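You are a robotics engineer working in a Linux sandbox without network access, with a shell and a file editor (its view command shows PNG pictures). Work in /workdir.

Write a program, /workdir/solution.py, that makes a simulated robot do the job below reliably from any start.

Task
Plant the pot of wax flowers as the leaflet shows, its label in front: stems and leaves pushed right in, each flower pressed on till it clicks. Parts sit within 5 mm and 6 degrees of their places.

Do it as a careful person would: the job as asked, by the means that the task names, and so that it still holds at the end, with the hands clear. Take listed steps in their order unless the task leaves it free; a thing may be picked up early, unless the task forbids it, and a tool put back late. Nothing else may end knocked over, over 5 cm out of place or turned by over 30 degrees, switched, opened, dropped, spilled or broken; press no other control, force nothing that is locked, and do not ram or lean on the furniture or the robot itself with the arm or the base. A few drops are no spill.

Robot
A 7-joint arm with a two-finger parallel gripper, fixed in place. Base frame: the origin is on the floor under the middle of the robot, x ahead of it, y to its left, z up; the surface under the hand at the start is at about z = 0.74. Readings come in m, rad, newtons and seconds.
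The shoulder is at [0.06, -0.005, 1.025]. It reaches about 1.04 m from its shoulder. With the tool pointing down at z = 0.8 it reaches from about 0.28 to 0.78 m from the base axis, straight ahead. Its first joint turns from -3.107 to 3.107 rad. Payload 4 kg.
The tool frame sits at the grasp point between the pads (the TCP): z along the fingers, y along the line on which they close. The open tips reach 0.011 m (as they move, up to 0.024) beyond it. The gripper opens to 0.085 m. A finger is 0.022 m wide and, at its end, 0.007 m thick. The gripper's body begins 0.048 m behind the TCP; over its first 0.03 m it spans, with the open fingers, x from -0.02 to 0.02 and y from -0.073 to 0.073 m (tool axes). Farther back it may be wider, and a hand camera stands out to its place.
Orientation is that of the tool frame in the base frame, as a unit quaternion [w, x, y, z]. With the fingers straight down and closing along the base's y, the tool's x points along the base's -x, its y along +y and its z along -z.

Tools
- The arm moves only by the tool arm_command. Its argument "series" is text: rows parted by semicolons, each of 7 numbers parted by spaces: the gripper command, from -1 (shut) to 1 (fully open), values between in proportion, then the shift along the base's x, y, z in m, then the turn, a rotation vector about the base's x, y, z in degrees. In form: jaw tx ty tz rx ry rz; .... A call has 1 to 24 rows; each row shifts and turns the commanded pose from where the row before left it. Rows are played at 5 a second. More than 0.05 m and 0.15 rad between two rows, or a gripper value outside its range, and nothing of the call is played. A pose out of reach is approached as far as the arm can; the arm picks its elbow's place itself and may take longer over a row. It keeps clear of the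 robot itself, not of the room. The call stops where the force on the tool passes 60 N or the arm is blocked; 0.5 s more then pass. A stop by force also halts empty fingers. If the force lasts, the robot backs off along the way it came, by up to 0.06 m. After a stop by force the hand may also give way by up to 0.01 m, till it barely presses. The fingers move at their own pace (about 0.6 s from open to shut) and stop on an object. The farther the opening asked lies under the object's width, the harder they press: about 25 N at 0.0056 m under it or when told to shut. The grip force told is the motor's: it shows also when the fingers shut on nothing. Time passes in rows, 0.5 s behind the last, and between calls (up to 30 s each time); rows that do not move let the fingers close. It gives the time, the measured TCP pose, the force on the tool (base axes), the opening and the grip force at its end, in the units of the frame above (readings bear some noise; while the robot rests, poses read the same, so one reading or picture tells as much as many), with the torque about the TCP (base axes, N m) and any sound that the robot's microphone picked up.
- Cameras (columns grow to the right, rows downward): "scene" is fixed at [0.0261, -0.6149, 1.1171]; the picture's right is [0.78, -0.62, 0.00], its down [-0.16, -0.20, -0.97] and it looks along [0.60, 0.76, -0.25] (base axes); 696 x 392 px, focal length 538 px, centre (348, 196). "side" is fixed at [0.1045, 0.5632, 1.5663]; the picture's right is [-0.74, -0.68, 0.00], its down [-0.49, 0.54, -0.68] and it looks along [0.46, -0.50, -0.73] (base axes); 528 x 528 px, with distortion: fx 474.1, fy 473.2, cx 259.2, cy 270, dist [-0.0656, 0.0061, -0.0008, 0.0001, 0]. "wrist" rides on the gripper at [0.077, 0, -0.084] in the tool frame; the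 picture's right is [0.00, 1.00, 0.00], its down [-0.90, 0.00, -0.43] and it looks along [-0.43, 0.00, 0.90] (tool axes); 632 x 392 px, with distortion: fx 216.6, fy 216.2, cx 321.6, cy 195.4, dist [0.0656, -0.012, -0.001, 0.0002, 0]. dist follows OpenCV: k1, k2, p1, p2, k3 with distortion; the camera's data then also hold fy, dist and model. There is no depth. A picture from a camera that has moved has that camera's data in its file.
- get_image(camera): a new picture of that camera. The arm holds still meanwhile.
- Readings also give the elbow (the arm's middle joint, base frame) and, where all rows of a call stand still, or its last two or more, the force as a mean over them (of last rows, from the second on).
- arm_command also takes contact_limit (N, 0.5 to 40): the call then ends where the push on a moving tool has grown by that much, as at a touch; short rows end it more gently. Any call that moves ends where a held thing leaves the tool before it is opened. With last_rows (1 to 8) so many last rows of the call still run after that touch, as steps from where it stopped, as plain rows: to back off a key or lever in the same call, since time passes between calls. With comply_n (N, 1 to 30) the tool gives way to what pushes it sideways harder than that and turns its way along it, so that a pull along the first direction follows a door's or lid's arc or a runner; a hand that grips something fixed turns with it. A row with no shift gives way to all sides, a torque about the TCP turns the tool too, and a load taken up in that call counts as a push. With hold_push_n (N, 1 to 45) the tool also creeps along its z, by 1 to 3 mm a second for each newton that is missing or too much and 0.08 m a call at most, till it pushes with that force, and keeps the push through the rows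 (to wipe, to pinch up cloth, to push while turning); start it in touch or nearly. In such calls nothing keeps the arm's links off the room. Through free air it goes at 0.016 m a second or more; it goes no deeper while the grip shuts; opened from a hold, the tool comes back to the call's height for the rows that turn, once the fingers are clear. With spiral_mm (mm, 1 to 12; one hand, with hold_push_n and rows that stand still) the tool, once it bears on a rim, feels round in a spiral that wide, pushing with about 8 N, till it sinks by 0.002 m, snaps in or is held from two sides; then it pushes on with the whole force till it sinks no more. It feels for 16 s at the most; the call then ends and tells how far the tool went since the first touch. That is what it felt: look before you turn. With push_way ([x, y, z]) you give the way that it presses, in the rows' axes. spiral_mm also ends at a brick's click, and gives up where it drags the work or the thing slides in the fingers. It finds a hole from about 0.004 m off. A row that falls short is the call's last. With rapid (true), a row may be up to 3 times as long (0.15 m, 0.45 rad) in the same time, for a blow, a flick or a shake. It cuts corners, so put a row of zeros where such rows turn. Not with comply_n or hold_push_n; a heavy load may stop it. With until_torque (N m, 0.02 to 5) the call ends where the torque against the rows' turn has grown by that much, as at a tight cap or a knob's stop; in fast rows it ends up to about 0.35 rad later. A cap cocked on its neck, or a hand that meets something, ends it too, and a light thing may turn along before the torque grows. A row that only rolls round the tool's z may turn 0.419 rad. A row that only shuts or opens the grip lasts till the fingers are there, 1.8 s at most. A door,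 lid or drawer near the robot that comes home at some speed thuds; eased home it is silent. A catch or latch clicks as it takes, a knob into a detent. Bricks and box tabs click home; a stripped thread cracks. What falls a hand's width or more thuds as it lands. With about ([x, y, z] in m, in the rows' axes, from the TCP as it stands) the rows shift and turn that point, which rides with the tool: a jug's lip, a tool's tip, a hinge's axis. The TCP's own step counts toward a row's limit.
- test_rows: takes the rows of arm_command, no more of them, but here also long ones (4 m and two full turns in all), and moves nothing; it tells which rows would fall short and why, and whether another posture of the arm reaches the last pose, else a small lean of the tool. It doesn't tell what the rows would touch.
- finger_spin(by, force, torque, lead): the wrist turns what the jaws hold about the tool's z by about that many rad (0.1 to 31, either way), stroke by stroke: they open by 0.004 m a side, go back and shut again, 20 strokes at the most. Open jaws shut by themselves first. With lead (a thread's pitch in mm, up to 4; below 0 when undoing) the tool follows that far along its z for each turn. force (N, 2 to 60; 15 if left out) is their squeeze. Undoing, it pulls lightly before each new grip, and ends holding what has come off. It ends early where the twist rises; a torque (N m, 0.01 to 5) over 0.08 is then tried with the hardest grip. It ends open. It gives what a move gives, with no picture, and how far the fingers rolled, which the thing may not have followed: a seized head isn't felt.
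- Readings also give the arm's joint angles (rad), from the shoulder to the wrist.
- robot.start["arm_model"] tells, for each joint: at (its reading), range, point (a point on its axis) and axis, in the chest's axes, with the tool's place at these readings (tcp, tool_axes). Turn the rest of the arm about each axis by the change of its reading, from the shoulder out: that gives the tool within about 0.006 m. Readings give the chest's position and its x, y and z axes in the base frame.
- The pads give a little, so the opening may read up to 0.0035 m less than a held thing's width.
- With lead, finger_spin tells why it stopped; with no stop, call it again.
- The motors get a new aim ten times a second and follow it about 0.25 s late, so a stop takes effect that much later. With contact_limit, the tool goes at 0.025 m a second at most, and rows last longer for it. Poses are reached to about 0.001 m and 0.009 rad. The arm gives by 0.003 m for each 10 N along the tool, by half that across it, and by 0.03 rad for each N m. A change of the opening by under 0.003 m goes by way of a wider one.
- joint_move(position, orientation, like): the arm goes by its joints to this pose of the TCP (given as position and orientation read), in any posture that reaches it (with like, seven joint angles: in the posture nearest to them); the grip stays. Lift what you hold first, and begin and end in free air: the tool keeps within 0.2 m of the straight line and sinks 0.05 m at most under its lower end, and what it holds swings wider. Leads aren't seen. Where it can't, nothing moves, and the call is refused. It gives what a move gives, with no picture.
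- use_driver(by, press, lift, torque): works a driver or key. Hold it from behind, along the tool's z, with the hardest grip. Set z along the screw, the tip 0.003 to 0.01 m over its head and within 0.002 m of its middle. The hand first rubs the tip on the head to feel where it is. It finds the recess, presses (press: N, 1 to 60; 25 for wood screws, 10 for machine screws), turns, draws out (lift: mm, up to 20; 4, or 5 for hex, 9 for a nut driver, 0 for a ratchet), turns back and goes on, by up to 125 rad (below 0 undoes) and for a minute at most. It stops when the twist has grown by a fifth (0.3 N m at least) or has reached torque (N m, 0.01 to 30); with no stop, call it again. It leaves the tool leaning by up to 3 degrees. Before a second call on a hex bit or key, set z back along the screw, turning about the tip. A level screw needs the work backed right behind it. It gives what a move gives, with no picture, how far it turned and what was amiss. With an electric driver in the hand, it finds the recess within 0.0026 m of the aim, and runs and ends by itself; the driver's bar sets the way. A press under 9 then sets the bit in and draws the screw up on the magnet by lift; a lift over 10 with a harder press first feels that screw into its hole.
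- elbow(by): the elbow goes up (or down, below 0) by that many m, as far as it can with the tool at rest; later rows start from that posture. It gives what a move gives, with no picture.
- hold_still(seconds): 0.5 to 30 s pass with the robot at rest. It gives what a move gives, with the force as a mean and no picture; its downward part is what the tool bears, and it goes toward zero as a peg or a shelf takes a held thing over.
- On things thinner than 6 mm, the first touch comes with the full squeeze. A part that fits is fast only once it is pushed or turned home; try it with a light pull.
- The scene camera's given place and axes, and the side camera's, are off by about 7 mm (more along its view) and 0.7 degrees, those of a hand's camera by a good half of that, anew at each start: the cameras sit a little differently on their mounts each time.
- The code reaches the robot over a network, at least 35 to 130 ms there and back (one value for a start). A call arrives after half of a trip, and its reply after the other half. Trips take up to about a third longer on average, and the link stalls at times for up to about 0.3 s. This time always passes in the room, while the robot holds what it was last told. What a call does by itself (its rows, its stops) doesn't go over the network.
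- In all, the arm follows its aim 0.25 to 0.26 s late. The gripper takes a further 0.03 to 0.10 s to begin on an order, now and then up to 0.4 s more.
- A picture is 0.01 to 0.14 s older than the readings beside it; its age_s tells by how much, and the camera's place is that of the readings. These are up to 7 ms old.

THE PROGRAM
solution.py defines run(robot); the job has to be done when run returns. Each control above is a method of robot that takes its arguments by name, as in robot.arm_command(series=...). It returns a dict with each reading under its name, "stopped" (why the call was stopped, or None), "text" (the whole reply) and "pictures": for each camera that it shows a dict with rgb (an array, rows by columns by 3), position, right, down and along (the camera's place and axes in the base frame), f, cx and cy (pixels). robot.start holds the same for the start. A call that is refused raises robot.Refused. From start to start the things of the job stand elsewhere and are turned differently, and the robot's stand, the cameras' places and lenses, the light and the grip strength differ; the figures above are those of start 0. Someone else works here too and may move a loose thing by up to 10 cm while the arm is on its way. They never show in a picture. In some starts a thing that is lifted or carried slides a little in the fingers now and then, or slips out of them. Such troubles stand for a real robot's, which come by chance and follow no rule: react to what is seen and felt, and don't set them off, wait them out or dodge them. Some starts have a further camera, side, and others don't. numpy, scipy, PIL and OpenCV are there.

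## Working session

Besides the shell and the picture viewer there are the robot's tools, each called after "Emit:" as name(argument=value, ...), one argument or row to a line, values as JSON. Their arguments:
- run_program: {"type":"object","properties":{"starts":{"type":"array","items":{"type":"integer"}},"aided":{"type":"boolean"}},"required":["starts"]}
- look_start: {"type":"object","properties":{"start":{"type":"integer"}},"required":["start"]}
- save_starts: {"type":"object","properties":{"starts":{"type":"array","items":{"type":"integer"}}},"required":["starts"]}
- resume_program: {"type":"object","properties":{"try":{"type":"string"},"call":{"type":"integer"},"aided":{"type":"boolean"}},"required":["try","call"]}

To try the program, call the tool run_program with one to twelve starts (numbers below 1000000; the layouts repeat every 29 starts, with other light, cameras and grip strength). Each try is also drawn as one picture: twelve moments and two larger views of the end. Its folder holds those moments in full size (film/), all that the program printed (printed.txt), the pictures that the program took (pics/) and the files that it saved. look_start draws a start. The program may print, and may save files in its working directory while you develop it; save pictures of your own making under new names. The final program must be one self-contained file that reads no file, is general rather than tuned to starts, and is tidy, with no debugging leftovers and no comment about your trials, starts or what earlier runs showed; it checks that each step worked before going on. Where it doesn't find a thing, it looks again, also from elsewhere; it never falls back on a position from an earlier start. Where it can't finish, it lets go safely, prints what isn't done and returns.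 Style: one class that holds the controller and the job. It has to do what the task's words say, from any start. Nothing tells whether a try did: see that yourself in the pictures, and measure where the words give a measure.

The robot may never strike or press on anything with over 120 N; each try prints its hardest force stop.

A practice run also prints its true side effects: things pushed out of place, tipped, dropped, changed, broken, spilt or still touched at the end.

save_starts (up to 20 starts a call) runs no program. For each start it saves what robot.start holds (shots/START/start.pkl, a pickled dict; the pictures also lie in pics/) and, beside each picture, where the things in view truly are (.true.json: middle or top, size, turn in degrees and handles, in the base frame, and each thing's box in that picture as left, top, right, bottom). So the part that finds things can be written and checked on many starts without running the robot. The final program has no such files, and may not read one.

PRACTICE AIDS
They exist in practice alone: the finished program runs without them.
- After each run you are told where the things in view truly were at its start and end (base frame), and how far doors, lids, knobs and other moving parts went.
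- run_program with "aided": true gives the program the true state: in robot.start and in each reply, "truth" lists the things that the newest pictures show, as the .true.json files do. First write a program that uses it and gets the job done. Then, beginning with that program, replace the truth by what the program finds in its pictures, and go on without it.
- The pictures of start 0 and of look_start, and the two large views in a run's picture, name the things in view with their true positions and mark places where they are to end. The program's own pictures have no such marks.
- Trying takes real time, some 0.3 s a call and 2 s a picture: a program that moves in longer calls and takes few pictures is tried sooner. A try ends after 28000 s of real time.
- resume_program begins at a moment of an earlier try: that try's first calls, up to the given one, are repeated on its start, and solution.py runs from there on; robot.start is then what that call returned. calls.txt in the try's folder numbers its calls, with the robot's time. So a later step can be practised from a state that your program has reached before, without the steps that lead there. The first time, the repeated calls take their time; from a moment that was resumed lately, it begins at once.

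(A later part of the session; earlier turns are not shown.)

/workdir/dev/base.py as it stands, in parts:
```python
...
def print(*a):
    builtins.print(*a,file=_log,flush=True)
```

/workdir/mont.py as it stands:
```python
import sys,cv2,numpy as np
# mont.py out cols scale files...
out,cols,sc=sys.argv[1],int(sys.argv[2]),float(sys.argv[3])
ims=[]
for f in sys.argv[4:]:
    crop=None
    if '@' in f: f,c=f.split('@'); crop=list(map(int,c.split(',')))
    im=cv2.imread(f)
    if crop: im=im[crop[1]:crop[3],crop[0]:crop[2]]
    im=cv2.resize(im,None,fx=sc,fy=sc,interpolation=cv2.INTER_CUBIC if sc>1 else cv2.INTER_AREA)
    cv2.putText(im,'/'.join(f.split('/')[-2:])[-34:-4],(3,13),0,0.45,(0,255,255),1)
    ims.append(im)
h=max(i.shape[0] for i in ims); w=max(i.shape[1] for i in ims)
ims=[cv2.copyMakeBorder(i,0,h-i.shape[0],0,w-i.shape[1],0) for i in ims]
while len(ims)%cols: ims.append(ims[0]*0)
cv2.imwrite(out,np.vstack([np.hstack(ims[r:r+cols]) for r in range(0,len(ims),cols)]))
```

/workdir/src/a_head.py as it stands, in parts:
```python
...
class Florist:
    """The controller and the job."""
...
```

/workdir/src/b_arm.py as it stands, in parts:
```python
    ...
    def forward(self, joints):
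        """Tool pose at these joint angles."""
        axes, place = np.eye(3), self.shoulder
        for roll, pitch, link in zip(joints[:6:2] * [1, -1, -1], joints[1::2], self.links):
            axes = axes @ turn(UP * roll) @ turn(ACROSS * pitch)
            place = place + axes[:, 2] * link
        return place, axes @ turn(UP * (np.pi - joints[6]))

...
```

```bash
cd /workdir && cat src/c_plan.py
```

```text
    # ------------------------------------------------------- shapes and clearance

    @staticmethod
    def finger_reach(opening):
        """How far the fingertips stand beyond the TCP."""
        return np.sqrt(0.0594 ** 2 - (opening / 2 - 0.005) ** 2) - 0.0354

    def hand_boxes(self, opening):
        """The hand as boxes in the tool frame: their low and their high corners."""
        tip, side = self.finger_reach(opening), opening / 2
        finger = [(0.011, side, side + 0.008, tip - 0.006, tip),
                  (0.011, side, side + 0.013, tip - 0.037, tip - 0.006),
                  (0.0135, side, side + 0.022, tip - 0.046, tip - 0.037),
                  (0.02, side - 0.002, side + 0.031, tip - 0.06, tip - 0.042),
                  (0.02, side - 0.01, max(0.047, side + 0.031), -0.05, tip - 0.058),
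                  (0.02, 0.0, 0.063 + 0.24 * side, -0.095, -0.05)]
        boxes = [(-x, x, *sorted((sign * inner, sign * outer)), low, high)
                 for x, inner, outer, low, high in finger for sign in (1, -1)]
        boxes += [(-0.055, 0.038, -0.038, 0.038, -0.14, -0.08), (0.03, 0.098, -0.022, 0.022, -0.118, -0.083),
                  (0.0, 0.08, -0.045, 0.045, -0.168, -0.138), (-0.046, 0.046, -0.046, 0.046, -0.36, -0.14)]
        return np.array(boxes)[:, ::2], np.array(boxes)[:, 1::2]

    def socket(self, name):
        """Mouth and axis of a socket."""
        bearing, distance, tilt = SOCKETS[name]
        out = level(self.pot_yaw + bearing)
        return self.pot + out * distance, out * np.sin(tilt) + UP * np.cos(tilt)

    def seat(self, kind, name):
        """Foot and axis of a part once it is home."""
        mouth, axis = self.socket(name)
        foot = mouth - axis * SOCKET_DEPTH
        if family(kind) == "head":
            stem = next(stem for stem, place in STEPS if place == name)
            foot = foot + axis * (LENGTH[stem] - PEG)
        return foot, axis

    @staticmethod
    def spheres(kind, foot, axis):
        """A part as spheres: rows of x, y, z and radius."""
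        length = LENGTH[kind]
        if family(kind) == "head":
            rings = [np.c_[circle(foot + axis * height, axis, radius, 12), np.full(12, 0.006)]
                     for height, radius in ((0.006, 0.006), (0.6 * length, 0.017), (length - 0.006, 0.015))]
            return np.vstack(rings)
        along = np.arange(0.003, length, 0.006)
        if kind == "leaf":
            radii = np.maximum(ROD, 0.016 * np.sqrt(np.clip(1 - ((along - BLADE_AT) / 0.025) ** 2, 0, 1)))
        else:
            radii = np.where(abs(along - GRIP_AT[kind]) < 0.008, COLLAR, ROD)
        return np.c_[foot + np.outer(along, axis), radii]

    def obstacles(self, *ignored):
        """Everything on the table as spheres, but for the given loose parts or steps."""
        things = [self.furniture]
        things += [self.spheres(part.kind, part.foot, part.axis) for part in self.loose
                   if not any(part is other for other in ignored)]
        things += [self.spheres(step[0], *self.seat(*step)) for step in self.planted if step not in ignored]
        if self.pot is not None:
            for depth, radius in ((0.004, 0.056), (0.018, 0.056), (0.035, 0.05), (0.055, 0.046),
                                  (0.004, 0.04), (0.004, 0.025), (0.004, 0.01)):
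                things.append(np.c_[circle(self.pot - UP * depth, UP, radius, 40), np.full(40, 0.004)])
        return np.vstack(things)

    def clearance(self, place, axes, opening, things, held=None, table=True):
        """Least distance of the hand, and of what it holds, from the things and the table."""
        low, high = self.hand_boxes(opening)
        heights = place[2] + np.minimum(low * axes[2], high * axes[2]).sum(1) - self.table
        room = heights.min() if table else heights[4:].min()
        points = (things[:, :3] - place) @ axes
        near = (np.abs(points - [0.02, 0, -0.1]) < [0.2, 0.14, 0.32]).all(1)
        points, radii = points[near], things[near, 3]
        if not len(points):
            return min(room, 0.06)
        gaps = np.maximum(np.maximum(low[:, None] - points, points - high[:, None]), 0)
        room = min(room, (np.sqrt((gaps ** 2).sum(2).min(0)) - radii).min())
        if held is not None:
            load = self.spheres(held.kind, held.foot, held.axis)[::2]
            apart = np.linalg.norm(points[:, None] - load[:, :3], axis=2) - load[:, 3] - radii[:, None]
            room = min(room, apart.min(), place[2] + (load[:, :3] @ axes[2] - load[:, 3]).min() - self.table)
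        return min(room, 0.06)

    @staticmethod
    def sight(eye, target, things):
        """Least distance of the things from a line of sight."""
        way = target - eye
        share = np.clip((things[:, :3] - eye) @ way / (way @ way), 0, 1 - 0.012 / np.linalg.norm(way))
        return (np.linalg.norm(eye + np.outer(share, way) - things[:, :3], axis=1) - things[:, 3]).min()

    # ------------------------------------------------------------------ planning

    @staticmethod
    def tool_pose(hold, foot, axis, across):
        """Tool pose that gives a held part this foot and axis, the fingers closing along across."""
        axes = frame(axis, across) @ frame(hold.axis, ACROSS).T
        return foot - axes @ hold.foot, axes

    def holding(self, kind, lean, lying=False):
        """The hold with the part's foot leaning toward the camera by that angle."""
        axis = -np.array([np.sin(lean), 0.0, np.cos(lean)])
        if lying and family(kind) != "head":
            upward = np.cross(axis, ACROSS)
            corner = np.array([-0.011 * np.sign(round(upward[0], 3)), 0.0, self.finger_reach(0.02)])
            point = corner + upward * (0.0038 if kind == "leaf" else 0.0055)
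        else:
            point = UP * (0.010 if family(kind) == "head" else 0.012)
        return SimpleNamespace(kind=kind, foot=point - axis * GRIP_AT[kind], axis=axis)

    def approaches(self, hold, foot, axis, sides, way, stations, things, target, shade=None):
        """Rates the straight approaches to a pose, one for each closing direction in sides.

        Stations are pairs of distance back along way and opening; from the last
        one the camera has to see the target.
        """
        things = things[np.linalg.norm(things[:, :3] - foot, axis=1) < 0.45]
        found = []
        for across in sides:
            place, axes = self.tool_pose(hold, foot, axis, across)
            for wrist in (1, -1):
                postures = [self.inverse(place + way * back, axes, wrist) for back, _ in stations]
                if any(joints is None for joints in postures) or np.ptp(postures, axis=0).max() > 1.2:
                    continue
                room = min(self.clearance(place + way * back, axes, opening, things, table=False)
                           for back, opening in stations)
                if room < 0.001:
                    break
                view = self.sight(place + way * stations[-1][0] + axes @ CAMERA_AT, target, things)
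                cost = (4 * max(0, 1 - room / 0.02) ** 2 + 3 * np.clip(1 - view / 0.012, 0, 1)
                        + max(4 * max(0, 0.3 - self.play(q)) + 4 * max(0, 0.4 - abs(q[5]))
                              + 3 * max(0, 0.6 - q[3]) for q in postures))
                found.append(SimpleNamespace(cost=cost, room=room, joints=postures[-1], across=across,
                                             hold=hold, way=way, back=stations[-1][0]))
        return found

    @staticmethod
    def all_round(axis):
        return circle(np.zeros(3), axis, 1.0, 36)

    def picks(self, part, lean):
        """Ways to pick a loose part up with this lean."""
        upright = part.axis[2] > 0.9
        hold = self.holding(part.kind, lean, not upright)
        sides = self.all_round(part.axis) if upright else [unit(np.cross(UP, part.axis))]
        opening = self.pick_opening(part)
        stations = [(back, opening) for back in (0.0, 0.025, 0.05, 0.075)]
        return self.approaches(hold, part.foot, part.axis, sides, UP, stations, self.obstacles(part),
                               part.foot + part.axis * GRIP_AT[part.kind])

    @staticmethod
    def pick_opening(part):
        return {"stem": 0.026, "head": 0.06, "leaf": 0.02}[family(part.kind)]

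    def fittings(self, hold, name):
        """Ways to bring a held part to its seat."""
        foot, axis = self.seat(hold.kind, name)
        if family(hold.kind) == "head":
            stem = next(step for step in STEPS if step[1] == name)
            stations = [(back, 0.054) for back in (0.0, 0.015, 0.03, 0.055)]
            things, target = self.obstacles(stem), foot
        else:
            first = 0.015 if hold.kind == "leaf" else 0.0
            opening = 0.014 if hold.kind == "leaf" else 0.022
            stations = [(back, opening) for back in (first, 0.03, 0.045, 0.075)]
            things, target = self.obstacles(), self.socket(name)[0] + axis * 0.003
        return self.approaches(hold, foot, axis, self.all_round(axis), axis, stations, things, target)

    def effort(self, first, last=None):
        """Cost of going from one posture to another, or from the present one."""
        return 0.25 * np.abs(first - (self.joints if last is None else last)).max()

    def plan(self, part, name):
        """The best way to pick a part such that it can be fitted in the same hold, or None."""
        leans = (0, 10, 20, 30, 40) if part.axis[2] > 0.9 else (40, 45, 50)
        best, choice = np.inf, None
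        for lean in leans:
            picks = self.picks(part, lean * DEG)
            fittings = self.fittings(picks[0].hold, name) if picks else []
            for pick, fitting in product(picks, fittings):
                cost = (pick.cost + fitting.cost + 0.03 * (lean - leans[0])
                        + self.effort(pick.joints) + self.effort(pick.joints, fitting.joints))
                if cost < best:
                    best, choice = cost, pick
        return choice

    def camera_pose(self, target, distance, heading, pitch):
        """Tool pose in which the camera looks at a target, along a heading and down by pitch."""
        along = level(heading) * np.cos(pitch) - UP * np.sin(pitch)
        axes = frame(along, level(heading + np.pi / 2)) @ turn(ACROSS * CAMERA_PITCH)
        return target - along * distance - axes @ CAMERA_AT, axes

    def viewpoint(self, target, distance, heading, pitch):
        """Goes where the camera has about this view; tells whether such a place was free."""
        things = self.obstacles()
        for farther, steeper in ((0, 0), (0.03, 0), (0, 12), (0.06, 0), (0.04, 12), (0.1, 10), (0, -12), (0.05, -20)):
            place, axes = self.camera_pose(target, distance + farther, heading, pitch + steeper * DEG)
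            postures = [q for q in (self.inverse(place, axes, 1), self.inverse(place, axes, -1)) if q is not None]
            if postures and self.clearance(place, axes, self.opening, things, self.held) > 0.03:
                self.travel(min(postures, key=self.effort))
                return True
        return False
```

```bash
cd /workdir && cat dev/aid1.py && cat dev/show.py && cat tr.py 2>/dev/null || cat dev/tr.py
```

```text
import pickle,builtins,time,traceback
_log=open('log.txt','w')
def log(*a): builtins.print(*a,file=_log,flush=True)
np.set_printoptions(precision=4,suppress=True,linewidth=200)
NAMES={'red rose head':'red head','pink peony head':'pink head','orange succulent head':'orange head','blue blossom head':'blue head','white daisy head':'white head','leaf pick':'leaf'}
class Aided(Florist):
    meta=[]; seen={}
    def look(s,tag):
        o=s.robot.get_image(camera='wrist'); p=dict(o['pictures']['wrist']); p.pop('rgb')
        p.update(tag=tag,tcp=s.tcp,R=s.axes,width=s.state['width'],truth=o.get('truth'),t=o.get('time_s'),held=s.held and vars(s.held).copy(),pot=s.pot,yaw=s.pot_yaw,planted=list(s.planted))
        s.meta.append(p); pickle.dump(s.meta,open('meta.pkl','wb'))
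        if 'heard' in o['text']: log('   pic',[l for l in o['text'].split('\n') if 'heard' in l])
        for t in o['truth']:
            if 'clay' in t['name']:
                c=np.r_[t['centre'][:2],0.8125]
                if s.pot is not None and np.linalg.norm(c-s.pot)>0.004: log('  !! POT MOVED',tag,c-s.pot,t['yaw']-s.pot_yaw/DEG)
                s.pot=c; s.pot_yaw=t['yaw']*DEG
        return o['truth']
    def part(s,t):
        k=NAMES.get(t['name'],t['name'])
        if k not in LENGTH: return None
        a=UP if t['tilt']<20 else -level((t['yaw']+90)*DEG)
        f=np.array(t['centre'])-a*LENGTH[k]/2
        if a[2]<.5: f[2]=0.743
        return SimpleNamespace(kind=k,foot=f,axis=a,tilt=t['tilt'])
    def command(s,rows,**k):
        super().command(rows,**k); s.note()
    def swing(s,g):
        try: super().swing(g)
        finally: s.note()
        if np.abs(s.joints-g).max()>0.2: log('  posture off',g,s.joints)
    def note(s):
        st=s.state['stopped']
        if st and 'as was asked' not in st: log('  !! stop',s.state['time_s'],st[:90])
        if 'heard' in s.state['text']: log('  ',s.state['time_s'],[l for l in s.state['text'].split('\n') if 'heard' in l])
    def inhand(s,tag):
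        T=s.look(tag); h=s.held; c=s.tcp+s.axes@(h.foot+h.axis*LENGTH[h.kind]/2)
        L=[t for t in T if NAMES.get(t['name'],t['name'])==h.kind]
        if not L: log('  !! not in view',tag); return s.state['width']>0.003
        t=min(L,key=lambda t:np.linalg.norm(t['centre']-c)); d=s.axes.T@(t['centre']-c)*1000; dt=t['tilt']-np.degrees(np.arccos(min(1,(s.axes@h.axis)[2])))
        log('  ','!! SLID' if np.linalg.norm(d)>3 or abs(dt)>3 else '',tag,s.state['time_s'],d.round(1),'dtilt %.1f'%dt,'w',s.state['width'],t if np.linalg.norm(d)>15 else '')
        return np.linalg.norm(d)<15
    def refresh(s,part,T):
        L=[p for p in map(s.part,T) if p and p.kind==part.kind and np.linalg.norm(p.foot-s.pot)>0.05]
        if not L: log('  !! unseen'); return 0
        n=min(L,key=lambda p:np.linalg.norm(p.foot-part.foot)); d=np.linalg.norm(n.foot-part.foot)
        if d>0.004: log('  !! MOVED',part.kind,s.state['time_s'],n.foot-part.foot,n.tilt)
        part.foot,part.axis=n.foot,n.axis; return d
    def survey(s):
        c=s.robot.start['pictures']['scene']; m=c['position']+c['along']*(s.table-c['position'][2])/c['along'][2]
        pot=[t for t in s.robot.start['truth'] if 'clay' in t['name']][0]['centre']; mid=s.outward(pot); log('scene aim',m,s.outward(m)/DEG,'pot',mid/DEG)
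        T={}; az=mid+np.array([-46,-23,0,23,46])*DEG
        if abs(s.joints[0]-az[0])>abs(s.joints[0]-az[-1]): az=az[::-1]
        for a in az:
            s.viewpoint(np.r_[s.shoulder[:2],s.table]+level(a)*0.62,0.42,a+np.pi,98*DEG)
            for t in s.look('survey'): T[(t['name'],tuple(t['centre']))]=t
        F=[]
        for t in T.values():
            p=s.part(t)
            if p: s.loose.append(p)
            elif 'clay' not in t['name']:
                log(t); X,Y=np.meshgrid(np.linspace(-1,1,int(t['size'][0]/.012))*(t['size'][0]/2-.005),np.linspace(-1,1,int(t['size'][1]/.012))*(t['size'][1]/2-.005))
                P=np.c_[X.ravel(),Y.ravel(),0*X.ravel()]; H=np.full(len(P),t['size'][2]-.005)
                if 'leaflet' in t['name']: H=(P[:,1]/t['size'][1]+.5)*t['size'][2]
                P=P@turn(UP*t['yaw']*DEG).T+np.r_[t['centre'][:2],0.74]
                for z in (0,.025,.05,.075):
                    k=(H>z)&((z==0)|((abs(X.ravel())>X.max()-.001)|(abs(Y.ravel())>Y.max()-.001))&('leaflet' not in t['name'])); F.append(np.c_[P[k]+np.outer(H[k]-z,UP),np.full(k.sum(),.006)])
        s.furniture=np.vstack(F); log(len(s.loose),'parts',len(s.furniture))
    def calibrate(s):
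        for h,p in ((250,55),(180,60),(110,55),(40,60)):
            ok=s.viewpoint(s.pot,0.18,s.outward(s.pot)+h*DEG,p*DEG); log('cal',h,ok,s.state['time_s'])
            if ok: s.look('cal')
    def face(s):
        for _ in range(5):
            err=wrap(np.arctan2(s.pot[1],s.pot[0])-np.pi/2-s.pot_yaw); log('pot err',err/DEG,s.pot,s.state['time_s'])
            if abs(err)<8*DEG: return
            amount=np.clip(err*1.06,-110*DEG,110*DEG); w=0.078; place=s.pot+UP*(s.finger_reach(w)-SOIL_DEPTH); opts=[]
            for side in (1,-1):
                R=frame(-UP,level(s.pot_yaw+side*np.pi/2)); q=s.inverse(place+UP*0.05,R,1)
                if q is not None and abs(q[6]+amount)<2.9: opts.append((s.effort(q),q,R))
            _,q,R=min(opts,key=lambda o:o[0]); s.grip(w); s.travel(q); s.look('potturn'); place[:2]=s.pot[:2]
            s.settle(place+UP*0.008,R); s.slide(place-UP*0.004,R,step=0.003,contact_limit=3)
            n=int(abs(amount)/0.17)+1; s.command([np.zeros(6)]*4+[np.r_[0,0,0,0,0,amount/n]]*n,hold_push_n=22); log(' F',s.state['ft_force'],s.state['wrist_torque'],'q7',q[6],s.joints[6])
            s.grip(0.085); g=s.tcp+UP*0.07; s.slide(g) or s.slide(g); s.pot=None; s.look('potturned')
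    def pick(s,part,name):
        for _ in range(4):
            t0=time.process_time(); pk=s.plan(part,name)
            if pk is None: log('  !! no plan',part); return False
            log(part.kind,name,'t',s.state['time_s'],'cpu %.1f'%(time.process_time()-t0),'lean %.0f'%(np.arccos(-pk.hold.axis[2])/DEG),'room %.1f cost %.1f'%(pk.room*1000,pk.cost),pk.joints.round(2))
            s.grip(s.pick_opening(part)); s.travel(pk.joints)
            if s.refresh(part,s.look('pick_far '+part.kind))>0.004: continue
            p,R=s.tool_pose(pk.hold,part.foot,part.axis,pk.across); s.settle(p+UP*0.035,R)
            if s.refresh(part,s.look('pick_near '+part.kind))>0.004: s.slide(p+UP*0.075); continue
            if part.axis[2]>0.9: s.settle(p,R)
            else: s.settle(p+UP*0.008,R); s.slide(p-UP*0.004,R,step=0.003,contact_limit=2.5); log('  touch',(s.tcp-p)*1000)
            if s.refresh(part,s.look('pick_at '+part.kind))>0.004: s.slide(p+UP*0.075); continue
            s.held=SimpleNamespace(kind=part.kind,foot=s.axes.T@(part.foot-s.tcp),axis=s.axes.T@part.axis); s.held.foot[1]=0
            s.grip(0); s.inhand('gripped '+part.kind); s.loose=[o for o in s.loose if o is not part]; s.slide(s.tcp+UP*0.075,step=0.015)
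            return s.inhand('lifted '+part.kind)
    def fit(s,name):
        h=s.held; k=h.kind; f=min(s.fittings(h,name),key=lambda o:o.cost+s.effort(o.joints)); log('  fit room %.1f cost %.1f'%(f.room*1000,f.cost),f.joints.round(2),'spin %.0f'%(wrap(np.arctan2(f.across[1],f.across[0])-s.pot_yaw)/DEG))
        s.travel(s.lifted(f.joints,0.09))
        if not s.inhand('fit_high '+k): return False
        f=min(s.fittings(h,name),key=lambda o:o.cost+s.effort(o.joints)); s.travel(f.joints)
        if not s.inhand('fit_far '+k): return False
        foot,a=s.seat(k,name)
        if family(k)=='head':
            st=[x for x,n in STEPS if n==name][0]; P=s.socket(name)[0]-a*0.015; c=min((np.array(t['centre']) for t in s.meta[-1]['truth'] if t['name']==st),key=lambda c:np.linalg.norm(np.cross(c-P,a)))
            n=P+unit(c-P)*(LENGTH[st]-0.015-PEG); log('  top off',(n-foot)*1000); foot=n
        p,R=s.tool_pose(h,foot,a,f.across); gap=PEG if family(k)=='head' else SOCKET_DEPTH
        s.settle(p+a*(gap+0.006),R)
        if not s.inhand('fit_near '+k): return False
        s.slide(p+a*(0.015 if k=='leaf' else -0.004),R,step=0.004,contact_limit=4); log('  in',(frame(a,f.across).T@(s.tcp-p)*1000).round(1),s.state['ft_force'],bool(s.state['stopped'])); s.inhand('fit_in '+k)
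        s.grip({'head':0.054,'stem':0.022,'leaf':0.014}[family(k)]); s.held=None
        if k=='leaf':
            s.look('leaf_open'); s.slide(s.tcp-s.axes[:,2]*0.04); s.slide(s.tcp+a*0.04)
        else: s.slide(p+a*f.back)
        s.planted.append((k,name)); s.check(k,name)
        if k=='leaf': s.square(name,f.across)
        return True
    def check(s,k,name):
        foot,a=s.seat(k,name); c=foot+a*LENGTH[k]/2; T=s.look('placed '+k); L=[t for t in T if NAMES.get(t['name'],t['name'])==k]
        if L: t=min(L,key=lambda t:np.linalg.norm(t['centre']-c)); log('  placed',(frame(a,level(s.pot_yaw+SOCKETS[name][0]+np.pi/2)).T@(t['centre']-c)*1000).round(1),'tilt',t['tilt'],'yaw',t['yaw']-s.pot_yaw/DEG,s.state['time_s'])
    def square(s,name,across):
        foot,a=s.seat('leaf',name); back=level(s.pot_yaw+np.pi/2); n=np.cross(a,across); n*=np.sign(n@back); mid=unit(n+back); opts=[]
        log('  spin off',np.arccos(n@back)/DEG)
        for lean in (0,10,20,-10):
            hold=s.holding('leaf',lean*DEG); hold.foot=UP*0.018-hold.axis*0.104; things=s.obstacles(('leaf',name))
            for sg in (1,-1):
                end=s.approaches(hold,foot,a,[sg*back],a,[(0,.018),(.02,.018),(.05,.018)],things,foot+a*.1)
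                for o in s.approaches(hold,foot,a,[sg*mid],a,[(0,.024),(.02,.024),(.04,.024),(.07,.024)],things,foot+a*.1):
                    for e in end:
                        if abs(e.joints-o.joints).max()<1: opts.append((o.cost+e.cost+s.effort(o.joints)+abs(lean)*.02,o,e,lean))
        _,o,e,lean=min(opts,key=lambda o:o[0]); log('  square lean',lean,'room',o.room*1000,e.room*1000,o.joints.round(2))
        s.grip(0.024); s.travel(o.joints); s.look('square_far'); p,R=s.tool_pose(o.hold,foot,a,o.across); s.settle(p+a*0.04,R); s.look('square_near')
        s.slide(p,R,step=0.005,contact_limit=4); log('  down',bool(s.state['stopped'])); s.grip(0); log('  pinch',s.state['width'],s.state['ft_force']); s.check('leaf',name)
        p,R=s.tool_pose(o.hold,foot,a,e.across); s.slide(p,R); s.check('leaf',name); s.slide(p-a*0.018,R,step=0.003,contact_limit=3); log('  push',(s.tcp-p)@a*1000)
        s.grip(0.018); s.slide(p+a*0.05); s.check('leaf',name)
    def work(s):
        s.survey(); s.calibrate(); s.face()
        for kind,name in STEPS:
            if family(kind)=='head' and not any(n==name for _,n in s.planted): continue
            L=[p for p in s.loose if p.kind==kind]
            if not L: log('!! none',kind); continue
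            part=min(L,key=lambda p:np.linalg.norm(p.foot-s.pot)) if kind!='leaf' else min(L,key=lambda p:np.linalg.norm(p.foot-s.socket(name)[0]))
            try: ok=s.pick(part,name) and s.fit(name)
            except RuntimeError as e: ok=False; log('  !!',e)
            if not ok:
                log('!! FAILED',kind); 
                if s.held: s.held=None; s.robot.hold_still(seconds=2); log([t for t in s.look('dropped') if NAMES.get(t['name'],t['name'])==kind]); s.grip(0.06)
                else: s.loose=[o for o in s.loose if o is not part]+[SimpleNamespace(**vars(part))]
        s.travel(s.lifted(s.joints,0.1)); s.look('end'); log('done',s.state['time_s'])
def run(robot):
    try: Aided(robot).work()
    except Exception: log(traceback.format_exc())
import sys,pickle,glob,subprocess,re
# show.py run regex cols scale [crop]
r,pat,cols,sc=sys.argv[1:5]; crop='@'+sys.argv[5] if len(sys.argv)>5 else ''
r=glob.glob(f'runs/{r}*')[0]
M=pickle.load(open(r+'/meta.pkl','rb')); F=sorted(glob.glob(r+'/pics/*wrist.png'))[1:]
L=[(f,m['tag']) for f,m in zip(F,M) if re.search(pat,m['tag'])]
print([t for f,t in L]); subprocess.run(['python','mont.py','pics/a.png',cols,sc]+[f+crop for f,t in L])
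import json,glob,pickle,sys
import numpy as np
def truth(i):
    T={}
    for f in sorted(glob.glob(f'shots/{i}/pics/*.true.json')):
        for t in json.load(open(f))['things']:
            T[(t['name'],tuple(t['centre']))]=t
    return list(T.values())
if __name__=='__main__':
  for i in range(30):
    d=pickle.load(open(f'shots/{i}/start.pkl','rb'))
    T=truth(i)
    print(i,list(d['pictures']),d['position'],np.round(d['orientation'],2),d['chest position'],'sh',d['arm_model']['point'][1])
    print('   ',' '.join(f"{t['name'].split()[0][:4]}({t['centre'][0]:.2f},{t['centre'][1]:.2f},{t['yaw']:.0f})" for t in sorted(T,key=lambda t:t['name']) if 'medium' not in t['name'] and 'short' not in t['name']), [t['foot_top_z'] for t in T if 'pot' in t['name']],len(T))
```

```bash
cd /workdir && for i in 0 1 2; do echo == $i; cut -c1-200 runs/018_start$i/log.txt | tail -45; done; diff dev/aid1.py dev/e12.py | cut -c1-260 | head -60
```

```text
== 0
scene aim [0.9371 0.5257 0.74  ] 30.943666124994298 pot 16.525908537343827
{'name': 'dried moss pack', 'centre': [0.86, -0.33, 0.785], 'size': [0.2, 0.15, 0.09], 'yaw': -95.0, 'tilt': 0, 'foot_top_z': [0.74, 0.83]}
{'name': 'flower pot leaflet', 'centre': [0.869, 0.11, 0.873], 'size': [0.42, 0.193, 0.265], 'yaw': -90.0, 'tilt': 0, 'foot_top_z': [0.74, 1.005]}
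{'name': 'stem holder', 'centre': [0.649, 0.35, 0.756], 'size': [0.2, 0.105, 0.032], 'yaw': -95.0, 'tilt': 0, 'foot_top_z': [0.74, 0.772]}
12 parts 1080
long stem centre t 17.4 cpu 0.4 lean 20 room 38.3 cost 0.0 [ 0.52  0.96  0.    0.6  -0.19  1.28 -2.55]
    gripped long stem 35.6 [-0.1  2.   0.9] dtilt 1.0 w 0.013 
    lifted long stem 37.3 [0.  1.8 0.5] dtilt 0.8 w 0.013 
  fit room 60.0 cost 0.0 [ 0.1   0.46  0.    1.44 -0.35  1.12 -1.86] spin -102
    fit_high long stem 43.2 [ 0.1  0.8 -0.6] dtilt 0.8 w 0.013 
    fit_far long stem 44.9 [-0.4  1.  -0.5] dtilt 0.9 w 0.013 
    fit_near long stem 47.7 [ 0.1  0.6 -0.5] dtilt 0.6 w 0.013 
  in [-0.5  1.5 29.3] [-0.6, 0.2, 1.2] True
    fit_in long stem 49.3 [ 0.8  0.8 -0.5] dtilt 0.6 w 0.013 
   51.6 ['heard: thud']
  placed [-77.6  49.2 -56.5] tilt 111 yaw 90.0 51.6
8 [-0.0001 -0.0017 -0.0155] [0.3, -0.5, -0.3] None
16 [-0.0001 -0.0015 -0.0309] [0.2, 0.2, -0.1] None
24 [-0.0003 -0.0011 -0.0454] [0.0, 0.7, 0.2] None
35 [-0.0006 -0.0004 -0.0616] [-0.2, 0.4, -0.1] None
pull [ 0.0006 -0.0007 -0.0441] [0.2, 1.0, 1.2] None [{'name': 'long stem', 'centre': [0.633, 0.225, 0.804], 'size': [0.013, 0.013, 0.156], 'yaw': -6.0, 'tilt': 111, 'foot_top_z': [0.768, 0.84]}]
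== 1
jm 1.8s d 0.33 err 0.05 0.6mm 
jm 3.7s d 1.02 err 0.03 0.6mm 
jm 4.7s d 1.35 err 0.09 0.9mm 
jm 4.4s d 1.21 err 0.01 0.4mm 
jm 3.2s d 0.83 err 0.02 0.4mm 
jm 3.7s d 0.96 err 0.01 0.4mm 
jm 4.5s d 1.29 err 0.03 0.2mm 
jm 3.2s d 0.84 err 0.03 0.4mm 
jm 4.7s d 1.37 err 0.03 0.6mm 
jm 3.7s d 1.01 err 0.00 0.4mm 
jm 3.2s d 0.83 err 0.01 0.9mm 
jm 3.6s d 0.94 err 0.01 0.4mm 
jm 4.3s d 1.22 err 0.03 0.9mm 
jm 4.2s d 1.20 err 0.03 0.3mm 
jm 4.5s d 1.27 err 0.02 0.4mm 
jm 3.1s d 0.80 err 0.04 0.6mm 
jm 3.7s d 1.04 err 0.00 0.5mm 
jm 5.3s d 1.58 err 0.01 0.4mm 
jm 5.1s d 1.48 err 0.06 0.4mm 
jm 4.9s d 1.46 err 0.07 0.5mm 
jm 5.5s d 1.59 err 0.09 0.2mm 
jm 3.2s d 0.84 err 0.10 0.8mm 
jm 5.1s d 1.36 err 0.03 0.2mm 
jm 4.8s d 1.39 err 0.04 0.4mm 
jm 3.8s d 1.00 err 0.06 0.4mm 
jm 3.8s d 1.08 err 0.01 0.2mm 
jm 4.4s d 1.25 err 0.03 0.8mm 
jm 3.5s d 0.93 err 0.00 0.2mm 
jm 4.8s d 1.43 err 0.06 0.2mm 
jm 3.5s d 0.93 err 0.01 0.7mm 
jm 5.1s d 1.50 err 0.06 0.4mm 
jm 4.7s d 1.35 err 0.05 0.8mm 
jm 4.4s d 1.24 err 0.01 0.5mm 
jm 3.9s d 1.04 err 0.06 0.6mm 
jm 5.3s d 1.57 err 0.04 0.2mm 
jm 3.6s d 1.01 err 0.05 0.5mm 
jm 4.6s d 1.28 err 0.01 0.7mm 
jm 3.5s d 0.97 err 0.04 0.4mm 
jm 3.2s d 0.81 err 0.00 0.4mm 
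jm 4.8s d 1.40 err 0.04 0.5mm 
jm 3.5s d 0.94 err 0.00 0.5mm 
== 2
wrist_torque: [-0.03, 0.02, -0.
jm 1.6s d 0.37 err 0.02 0.5mm 
rows 2.2s d 0.61 err 0.06 1.7mm cross 0
rows 2.4s d 0.96 err 0.07 2.3mm cross 0
rows 3.2s d 1.31 err 0.22 2.2mm cross 0
rows 3.9s d 1.39 err 0.06 3.1mm cross 0
rows 3.3s d 0.93 err 0.59 1.9mm cross 0 [ 0.11  0.36 -0.06  0.92  0.16  1.27 -0.48] [ 0.44  0.6   0.    1.04 -0.78  1.69  0.12] [ 0.169  0.665 -0.595  1.023 -0.442  1.555 -0.065] time_s: 103.8
position: [0.4194, 0.4092, 1.1351]
orientation: [-0.359, 0.883, 0.267, -0.144]
ft_force: [0.0, 0.6, -0.1]
wrist_torque: [0.01, -0.04, 0.
jm 2.3s d 0.59 err 0.03 0.4mm 
rows 3.1s d 1.16 err 0.36 0.6mm cross 0 [ 0.43  0.61 -0.03  1.03 -0.76  1.69  0.12] [ 0.05  0.39  0.    1.1  -0.53  1.45 -1.05] [ 0.257  0.394  0.358  1.107 -0.677  1.51  -0.955] time_s: 109.2
position: [0.5858, 0.1794, 1.1783]
orientation: [-0.273, 0.841, -0.464, -0.049]
ft_force: [-0.8, -0.2, 0.2]
wrist_torque: [-0.03, -0.01,
jm 1.8s d 0.36 err 0.00 0.3mm 
rows 3.7s d 1.39 err 0.04 1.0mm cross 0
rows 2.5s d 0.89 err 0.28 1.3mm cross 0
rows 2.8s d 1.12 err 0.47 2.0mm cross 0 [-0.18  0.48 -0.28  1.42 -0.09  0.77  0.7 ] [ 0.2   0.64  0.    0.87 -0.04  1.34  1.83] [ 0.014  0.689 -0.466  0.838  0.291  1.377  1.665] time_s: 120.0
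position: [0.6992, 0.1428, 1.0862]
orientation: [0.089, 0.526, 0.838, 0.114]
ft_force: [0.7, 0.4, 0.0]
wrist_torque: [0.01, 0.03, -0.02]
jm 2.0s d 0.47 err 0.03 0.1mm 
rows 2.7s d 0.95 err 0.25 0.8mm cross 0
rows 3.5s d 1.44 err 0.14 2.0mm cross 0
rows 3.6s d 1.45 err 0.46 2.2mm cross 0 [0.24 0.81 0.14 0.77 0.46 1.67 1.88] [0.28 0.81 0.   0.99 0.76 1.43 0.43] [0.485 0.824 0.464 1.005 0.44  1.325 0.592] time_s: 131.8
position: [0.6968, -0.0336, 1.0226]
orientation: [0.366, 0.843, 0.387, -0.067]
ft_force: [-1.0, -0.2, 0.7]
wrist_torque: [0.01, -0.03, 0
jm 1.9s d 0.46 err 0.02 0.5mm 
rows 3.9s d 1.45 err 0.15 1.9mm cross 0
rows 2.6s d 0.81 err 0.15 2.7mm cross 0
rows 4.7s d 1.49 err 0.13 1.5mm cross 0
rows 4.4s d 1.57 err 0.57 2.7mm cross 0 [ 0.36  0.2   0.13  1.08  1.08  0.9  -0.32] [ 0.32  0.27  0.    1.41 -0.49  0.76  1.15] [-0.077  0.325 -0.569  1.388 -0.161  0.709  0.911] time_s: 149.3
position: [0.6252, 0.2946, 1.1859]
orientation: [-0.066, 0.749, 0.528, 0.394]
ft_force: [0.1, 0.4, 0.3]
wrist_torque: [-0.04, 0.02, -0.0
jm 2.4s d 0.57 err 0.01 0.5mm 
rows 2.6s d 1.00 err 0.02 1.9mm cross 0
rows 3.4s d 1.21 err 0.14 1.7mm cross 0
152a153,169
> 
> def jm(s,q):
>     p,R=s.forward(q); t=s.state['time_s']; q0=s.joints
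>     try: s.state=s.robot.joint_move(position=p.tolist(),like=q.tolist(),orientation=np.roll(Rotation.from_matrix(R).as_quat(),1).tolist())
>     except s.robot.Refused as e: log('REF',q0.round(2),q.round(2),str(e)[:60]); return False
>     e=np.abs(s.joints-q).max(); log('jm %.1fs d %.2f err %.2f %.1fmm'%(s.state['time_s']-t,np.abs(q-q0).max(),e,1000*np.linalg.norm(s.tcp-p)),*((q0.round(2),q.round(2),s.joints) if e>0.15 else ()),s.state['stopped'] or '')
>     return e<0.3
> def rows(s,q):
>     q0=s.joints; t=s.state['time_s']; n=int(np.abs(q-q0).max()/0.11)+1
>     while 1:
>         P=[(s.tcp,s.axes)]+[s.forward(x) for x in np.linspace(q0,q,n+1)[1:]]
>         r=np.array([np.r_[b[0]-a[0],Rotation.from_matrix(b[1]@a[1].T).as_rotvec()] for a,b in zip(P,P[1:])])
>         if np.linalg.norm(r[:,:3],axis=1).max()<0.045 and np.linalg.norm(r[:,3:],axis=1).max()<0.14: break
>         n+=1
>     for i in range(0,n,24): s.command(r[i:i+24])
>     e=np.abs(s.joints-q).max(); log('rows %.1fs d %.2f err %.2f %.1fmm cross %d'%(s.state['time_s']-t,np.abs(q-q0).max(),e,1000*np.linalg.norm(s.tcp-P[-1][0]),q0[5]*q[5]<0),*((q0.round(2),q.round(2),s.joints,s.state['text'][:150]) if e>0.3 else ()))
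>     return e<0.3
154,155c171,191
<     try: Aided(robot).work()
<     except Exception: log(traceback.format_exc())
---
>   try:
>     s=Aided(robot); x=s.tcp[0]
>     mode=0 if abs(x-0.5029)<0.002 else 1 if abs(x-0.3352)<0.002 else 2
>     if mode==0:
>         s.survey(); p=[p for p in s.loose if p.kind=='long stem'][0]; s.pick(p,'centre'); s.fit('centre')
>         g=s.tcp-UP*0.075; s.slide(g); s.grip(0)
>         for F in (8,16,24,35):
>             s.slide(s.tcp-UP*0.015,step=0.002,contact_limit=F); log(F,s.tcp-g,s.state['ft_force'],s.state['stopped'] and s.state['stopped'][:40]); s.look('x')
>         s.slide(s.tcp+UP*0.015,step=0.002,contact_limit=3); log('pull',s.tcp-g,s.state['ft_force'],s.state['stopped'],[t for t in s.look('x') if 'long' in t['name']]); return
>     rng=np.random.default_rng(mode); home=np.array([0,0.1,0,1.5,0,1.0,0.])
>     jm(s,np.r_[s.joints[0],home[1:6],s.joints[6]])
>     def ok(q):
>         p,R=s.forward(q); return p[2]>1.0 and 0.35<np.hypot(*p[:2])<0.72 and R[2,2]<-0.1
>     for i in range(40):
>         while 1:
>             q=np.array([rng.uniform(-.5,.5),rng.uniform(0,1.1),0,rng.uniform(.35,2.3),rng.uniform(-2.98,2.98),rng.uniform(-1.97,1.97),rng.uniform(-2.98,2.98)])
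>             q=s.joints+(q-s.joints)*min(1,rng.uniform(0.8,1.6)/np.abs(q-s.joints).max()); q[2]=0
>             if all(ok(x) for x in np.linspace(s.joints,q,10)[1:]): break
>         if mode==1: jm(s,q)
>         elif not rows(s,q): jm(s,q)
>   except Exception: log(traceback.format_exc())
```

View /workdir/start0/pics/000_side.png

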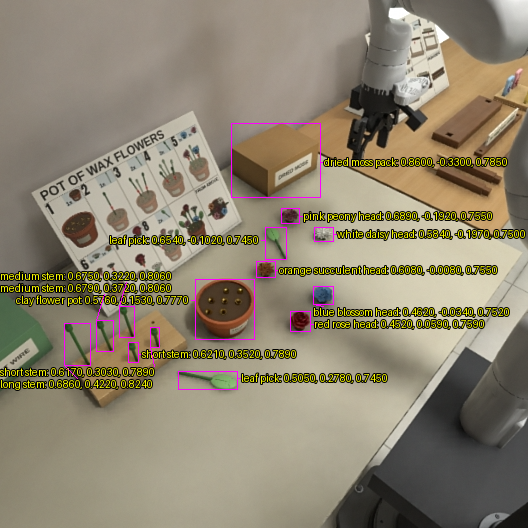

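View /workdir/start0/pics/000_scene.png

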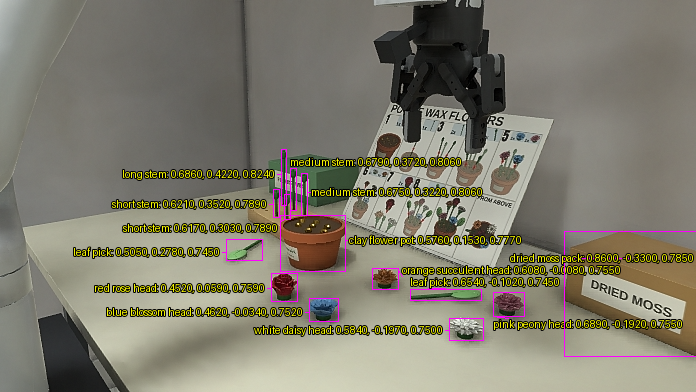

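```bash
cd /workdir && for s in 2 10; do echo == $s; grep -n -B1 -A1 "posture off\|stop " runs/017_start$s/log.txt | cut -c1-230 | head -24; done; head -12 runs/017_start2/calls.txt | cut -c1-200; grep -c . runs/017_start2/calls.txt; grep -i "refus" runs/017*/calls.txt | head; grep -h SLID runs/01[67]*/log.txt | cut -c1-110 | head -40
```

```text
== 2
111-  fit room 13.1 cost 1.8 [-0.34  1.25  0.    0.7  -1.    1.74 -1.15] spin -100
112:  posture off [-0.3414  1.1141  0.      0.5173 -1.0732  1.8991 -1.4298] [-0.532  1.381 -1.744  0.492 -2.656 -1.758  1.288]
113:  !! stop 397.8 the force on the tool passed its limit at 66 N (the readings are from after the stop); the
114-  !! the arm was stopped on its way
== 10
66-  fit room 26.6 cost 0.0 [-0.09  0.6   0.    1.55  2.43 -0.73  1.31] spin -145
67:  posture off [-0.0944  0.5077  0.      1.4042  2.5641 -0.9289  1.1074] [-0.679  1.239 -1.902  1.384  1.29   1.354  3.056]
68:  posture off [-0.0944  0.5077  0.      1.4042  2.5641 -0.9289  1.1074] [-0.675  1.244 -1.915  1.375  1.292  1.368  3.061]
69-    fit_high blue head 243.6 [0.1 1.3 0.1] dtilt 1.9 w 0.0443 
70:  posture off [-0.0665  0.4555  0.      1.3862  2.6408 -0.9264  0.8449] [-0.721  0.951 -1.574  1.365  0.946  1.11   3.014]
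71:  posture off [-0.0665  0.577   0.      1.5992  2.4518 -0.6474  1.1093] [-0.731  1.044 -1.388  1.574  1.07   0.831  2.925]
72-   !! SLID fit_far blue head 256.8 [ 0.1  1.6 -1.5] dtilt 5.0 w 0.0437 
--
93-  fit room 27.3 cost 0.0 [0.22 0.94 0.   0.63 0.22 1.39 2.23] spin 134
94:  posture off [0.227  0.8495 0.     0.5348 0.2222 1.5816 2.2689] [ 0.522  0.995  1.388  0.578  2.208 -1.71  -0.531]
95:  posture off [0.227  0.8495 0.     0.5348 0.2222 1.5816 2.2689] [ 0.508  1.025  1.497  0.55   2.096 -1.761 -0.515]
96-    fit_high white head 338.7 [-0.3  0.9 -2.6] dtilt 2.9 w 0.0455 
97:  posture off [0.1919 0.8699 0.     0.7825 0.1606 1.2487 2.4128] [ 0.557  1.08   1.332  0.796  2.124 -1.468 -0.274]
98:  posture off [0.1919 0.8699 0.     0.7825 0.1606 1.2487 2.4128] [ 0.557  1.084  1.349  0.805  2.105 -1.475 -0.26 ]
99-   !! SLID fit_far white head 362.9 [-0.6  2.  -3.1] dtilt 15.8 w 0.0423 
1 4.5 s joint_move
2 9.2 s joint_move
3 10.0 s joint_move
4 10.1 s get_image
5 12.0 s joint_move
6 12.2 s get_image
7 14.1 s joint_move
8 14.3 s get_image
9 16.3 s joint_move
10 17.2 s joint_move
11 17.3 s get_image
12 19.2 s joint_move
329
   !! SLID lifted white head 303.7 [ 3.2 -1.2 68.2] dtilt 44.9 w 0.0434 {'name': 'white daisy head', 'centre':
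   !! SLID fit_near leaf 387.8 [ 1.8 -0.1 -2.5] dtilt -0.7 w 0.0059 
   !! SLID fit_far blue head 256.8 [ 0.1  1.6 -1.5] dtilt 5.0 w 0.0437 
   !! SLID fit_near blue head 259.0 [ 0.1  1.  -1. ] dtilt 5.0 w 0.0437 
   !! SLID fit_in blue head 261.2 [-0.1  2.2 -0.5] dtilt 4.8 w 0.0437 
   !! SLID fit_far white head 362.9 [-0.6  2.  -3.1] dtilt 15.8 w 0.0423 
   !! SLID fit_near white head 366.2 [-0.8  1.7 -3.8] dtilt 15.5 w 0.0423 
   !! SLID fit_in white head 368.2 [-0.6  1.2 -3.3] dtilt 15.9 w 0.0423 
   !! SLID fit_high red head 427.1 [-0.6 -0.8 -1.4] dtilt 3.9 w 0.0394 
   !! SLID fit_far red head 428.7 [-0.6 -0.7 -1.3] dtilt 3.8 w 0.0394 
   !! SLID fit_near red head 431.7 [-1.2 -0.5 -1.1] dtilt 3.9 w 0.0394 
   !! SLID fit_in red head 433.8 [-1.  -0.5 -0.8] dtilt 3.8 w 0.0394 
   !! SLID fit_high leaf 481.2 [133.7  77.3 255.1] dtilt 64.8 w 0.0 {'name': 'leaf pick', 'centre': [0.635, -0
```

```bash
cd /workdir && sed -n 60,67p runs/017_start10/log.txt | cut -c1-200; awk '$2>218 && $2<246' runs/017_start10/calls.txt | tr '\n' ';'; echo; sed -n 106,112p runs/017_start2/log.txt | cut -c1-200; awk '$2>368 && $2<400' runs/017_start2/calls.txt | tr '\n' ';'; python -c "
import pickle;d=pickle.load(open('shots/0/start.pkl','rb'));print(d['arm_model']['range'])"
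```

```text
  in [ 0.6  0.4 -0.4] [-1.1, 0.6, 0.5] True
    fit_in short stem 209.3 [ 0.3 -0.4 -0.4] dtilt 0.0 w 0.0126 
  placed [ 1.9 -0.3 -0.7] tilt 16 yaw 45.0 211.9
blue head front right t 211.9 cpu 0.3 lean 20 room 37.4 cost 0.0 [-0.23  1.13  0.    0.66  0.23  1.07  2.45]
    gripped blue head 226.3 [0.3 0.8 0.2] dtilt 1.8 w 0.0443 
    lifted blue head 228.0 [ 0.9  0.9 -0.5] dtilt 1.9 w 0.0443 
  fit room 26.6 cost 0.0 [-0.09  0.6   0.    1.55  2.43 -0.73  1.31] spin -145
  posture off [-0.0944  0.5077  0.      1.4042  2.5641 -0.9289  1.1074] [-0.679  1.239 -1.902  1.384  1.29   1.354  3.056]
188 219.2 s joint_move;189 220.0 s joint_move;190 220.1 s get_image;191 221.1 s arm_command;192 221.9 s arm_command;193 222.0 s get_image;194 223.0 s arm_command;195 223.9 s arm_command;196 224.7 s arm_command;197 224.8 s get_image;198 226.3 s arm_command;199 226.4 s get_image;200 228.0 s arm_command;201 228.1 s get_image;202 231.4 s joint_move;203 234.0 s arm_command;204 236.7 s arm_command;205 239.9 s joint_move;206 241.4 s arm_command;207 243.6 s arm_command;208 243.7 s get_image;
!! FAILED leaf
leaf right t 348.6 cpu 0.2 lean 40 room 19.3 cost 0.0 [ 0.63  0.73  0.    2.13 -1.83 -0.92  0.36]
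  touch [0.4774 0.9829 0.9821]
    gripped leaf 375.3 [ 0.7 -0.2 -2.2] dtilt -0.0 w 0.0059 
    lifted leaf 377.1 [ 1.  0. -2.] dtilt 0.2 w 0.0059 
  fit room 13.1 cost 1.8 [-0.34  1.25  0.    0.7  -1.    1.74 -1.15] spin -100
  posture off [-0.3414  1.1141  0.      0.5173 -1.0732  1.8991 -1.4298] [-0.532  1.381 -1.744  0.492 -2.656 -1.758  1.288]
308 368.6 s arm_command;309 369.5 s arm_command;310 369.6 s get_image;311 370.7 s arm_command;312 371.6 s arm_command;313 372.4 s arm_command;314 373.9 s arm_command;315 374.2 s get_image;316 375.3 s arm_command;317 375.4 s get_image;318 377.1 s arm_command;319 377.2 s get_image;320 380.3 s joint_move;321 383.4 s joint_move;322 386.6 s arm_command;323 389.7 s arm_command;324 392.4 s arm_command;325 395.8 s joint_move;326 397.8 s joint_move;[[-3.05433, 3.05433], [-2.19911, 2.19911], [-3.05433, 3.05433], [0.03491, 2.53073], [-3.05433, 3.05433], [-2.04204, 2.04204], [-3.05433, 3.05433]]
```

```bash
cd /workdir && cat > dev/e13.py <<'EOF'
np.set_printoptions(precision=2,suppress=True,linewidth=200)
def run(robot):
    s=Florist(robot)
    def jm(q):
        p,R=s.forward(q); t=s.state['time_s']; q0=s.joints
        try: s.state=robot.joint_move(position=p.tolist(),like=q.tolist(),orientation=np.roll(Rotation.from_matrix(R).as_quat(),1).tolist())
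        except robot.Refused as e: print('REF',q0,q,p,np.linalg.norm(p-s.shoulder).round(3),str(e)[:200]); return False
        print('ok %.1f err %.2f'%(s.state['time_s']-t,np.abs(s.joints-q).max()),p,np.linalg.norm(p-s.shoulder).round(3)); return True
    A=np.array([-0.23,0.75,0,0.6,0.23,1.5,2.45]); B=np.array([-0.09,0.4,0,1.4,2.56,-0.93,1.11])
    for q in np.linspace(s.joints,A,4)[1:]: jm(q)
    for q in np.linspace(A,B,7)[1:]: jm(q)
    print('back'); jm(A); jm(B)
EOF
cat src/a_head.py src/b_arm.py src/c_plan.py dev/e13.py > solution.py
```

```text
(no output)
```

Emit:
run_program(
  starts=[10],
)

```text
start 10: the program ran to its end; ended at 50 s after 11 calls; force stops 0; side effects: none; picture: runs/019_start10/film.png
truly, at the start (base frame, m): clay flower pot middle [0.706, 0.124, 0.777], turned 14.0 degrees; short stem middle [0.566, 0.355, 0.789], turned -67.0 degrees; short stem middle [0.585, 0.309, 0.789], turned -67.0 degrees; medium stem middle [0.608, 0.4, 0.806], turned -67.0 degrees; medium stem middle [0.627, 0.354, 0.806], turned -67.0 degrees; long stem middle [0.59, 0.447, 0.824], turned -67.0 degrees; leaf pick middle [0.68, 0.279, 0.745], turned 134.0 degrees; leaf pick middle [0.519, 0.062, 0.745], turned 89.0 degrees; pink peony head middle [0.547, -0.297, 0.755], turned 68.0 degrees; blue blossom head middle [0.803, -0.237, 0.752], turned -56.0 degrees; orange succulent head middle [0.756, -0.096, 0.755], turned 177.0 degrees; white daisy head middle [0.722, -0.013, 0.75], turned -146.0 degrees; red rose head middle [0.671, -0.164, 0.759], turned -28.0 degrees
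truly, at the end (base frame, m): clay flower pot middle [0.706, 0.124, 0.777], turned 14.0 degrees; short stem middle [0.566, 0.355, 0.789], turned -67.0 degrees; short stem middle [0.585, 0.309, 0.789], turned -67.0 degrees; medium stem middle [0.608, 0.4, 0.806], turned -67.0 degrees; medium stem middle [0.627, 0.354, 0.806], turned -67.0 degrees; long stem middle [0.59, 0.447, 0.824], turned -67.0 degrees; leaf pick middle [0.68, 0.279, 0.745], turned 134.0 degrees; leaf pick middle [0.519, 0.062, 0.745], turned 89.0 degrees; pink peony head middle [0.547, -0.297, 0.755], turned 68.0 degrees; blue blossom head middle [0.803, -0.237, 0.752], turned -56.0 degrees; orange succulent head middle [0.756, -0.096, 0.755], turned 177.0 degrees; white daisy head middle [0.722, -0.013, 0.75], turned -146.0 degrees; red rose head middle [0.671, -0.164, 0.759], turned -28.0 degrees; flower pot leaflet middle [0.969, 0.11, 0.873], turned -90.0 degrees
ok 5.5 err 0.01 [ 0.55 -0.2   1.05] 0.534
ok 5.5 err 0.02 [ 0.64 -0.21  1.08] 0.617
ok 5.5 err 0.02 [ 0.71 -0.22  1.11] 0.69
ok 1.9 err 0.01 [ 0.76 -0.31  1.19] 0.787
ok 2.1 err 0.03 [ 0.82 -0.31  1.3 ] 0.869
ok 2.0 err 0.03 [ 0.88 -0.22  1.36] 0.909
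ok 2.7 err 0.03 [ 0.88 -0.08  1.33] 0.884
ok 2.0 err 0.05 [0.82 0.04 1.23] 0.785
ok 2.7 err 0.03 [0.67 0.08 1.1 ] 0.623
back
ok 10.7 err 0.06 [ 0.71 -0.22  1.11] 0.69
ok 9.0 err 0.02 [0.67 0.08 1.1 ] 0.623
```

```bash
cd /workdir && cat > dev/e13.py <<'EOF'
np.set_printoptions(precision=2,suppress=True,linewidth=200)
def run(robot):
    s=Florist(robot)
    def jm(q):
        p,R=s.forward(q); t=s.state['time_s']; q0=s.joints
        try: s.state=robot.joint_move(position=p.tolist(),like=q.tolist(),orientation=np.roll(Rotation.from_matrix(R).as_quat(),1).tolist())
        except robot.Refused as e: print('REF',q0,q,p,np.linalg.norm(p-s.shoulder).round(3),str(e)[:200]); return False
        print('ok %.1f err %.2f'%(s.state['time_s']-t,np.abs(s.joints-q).max()),p,np.linalg.norm(p-s.shoulder).round(3)); return True
    A0=np.array([-0.23,0.75,0,0.6,0.23,1.5,2.45]); A=np.array([-0.23,1.13,0,0.66,0.23,1.07,2.45]); B=np.array([-0.0944,0.5077,0,1.4042,2.5641,-0.9289,1.1074])
    jm(A0); jm(A)
    for q in np.linspace(A,B,4)[1:]: jm(q)
    print('back'); jm(A0); jm(A)
    for q in np.linspace(A,B,9)[1:]: jm(q)
EOF
cat src/a_head.py src/b_arm.py src/c_plan.py dev/e13.py > solution.py
```

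```text
(no output)
```

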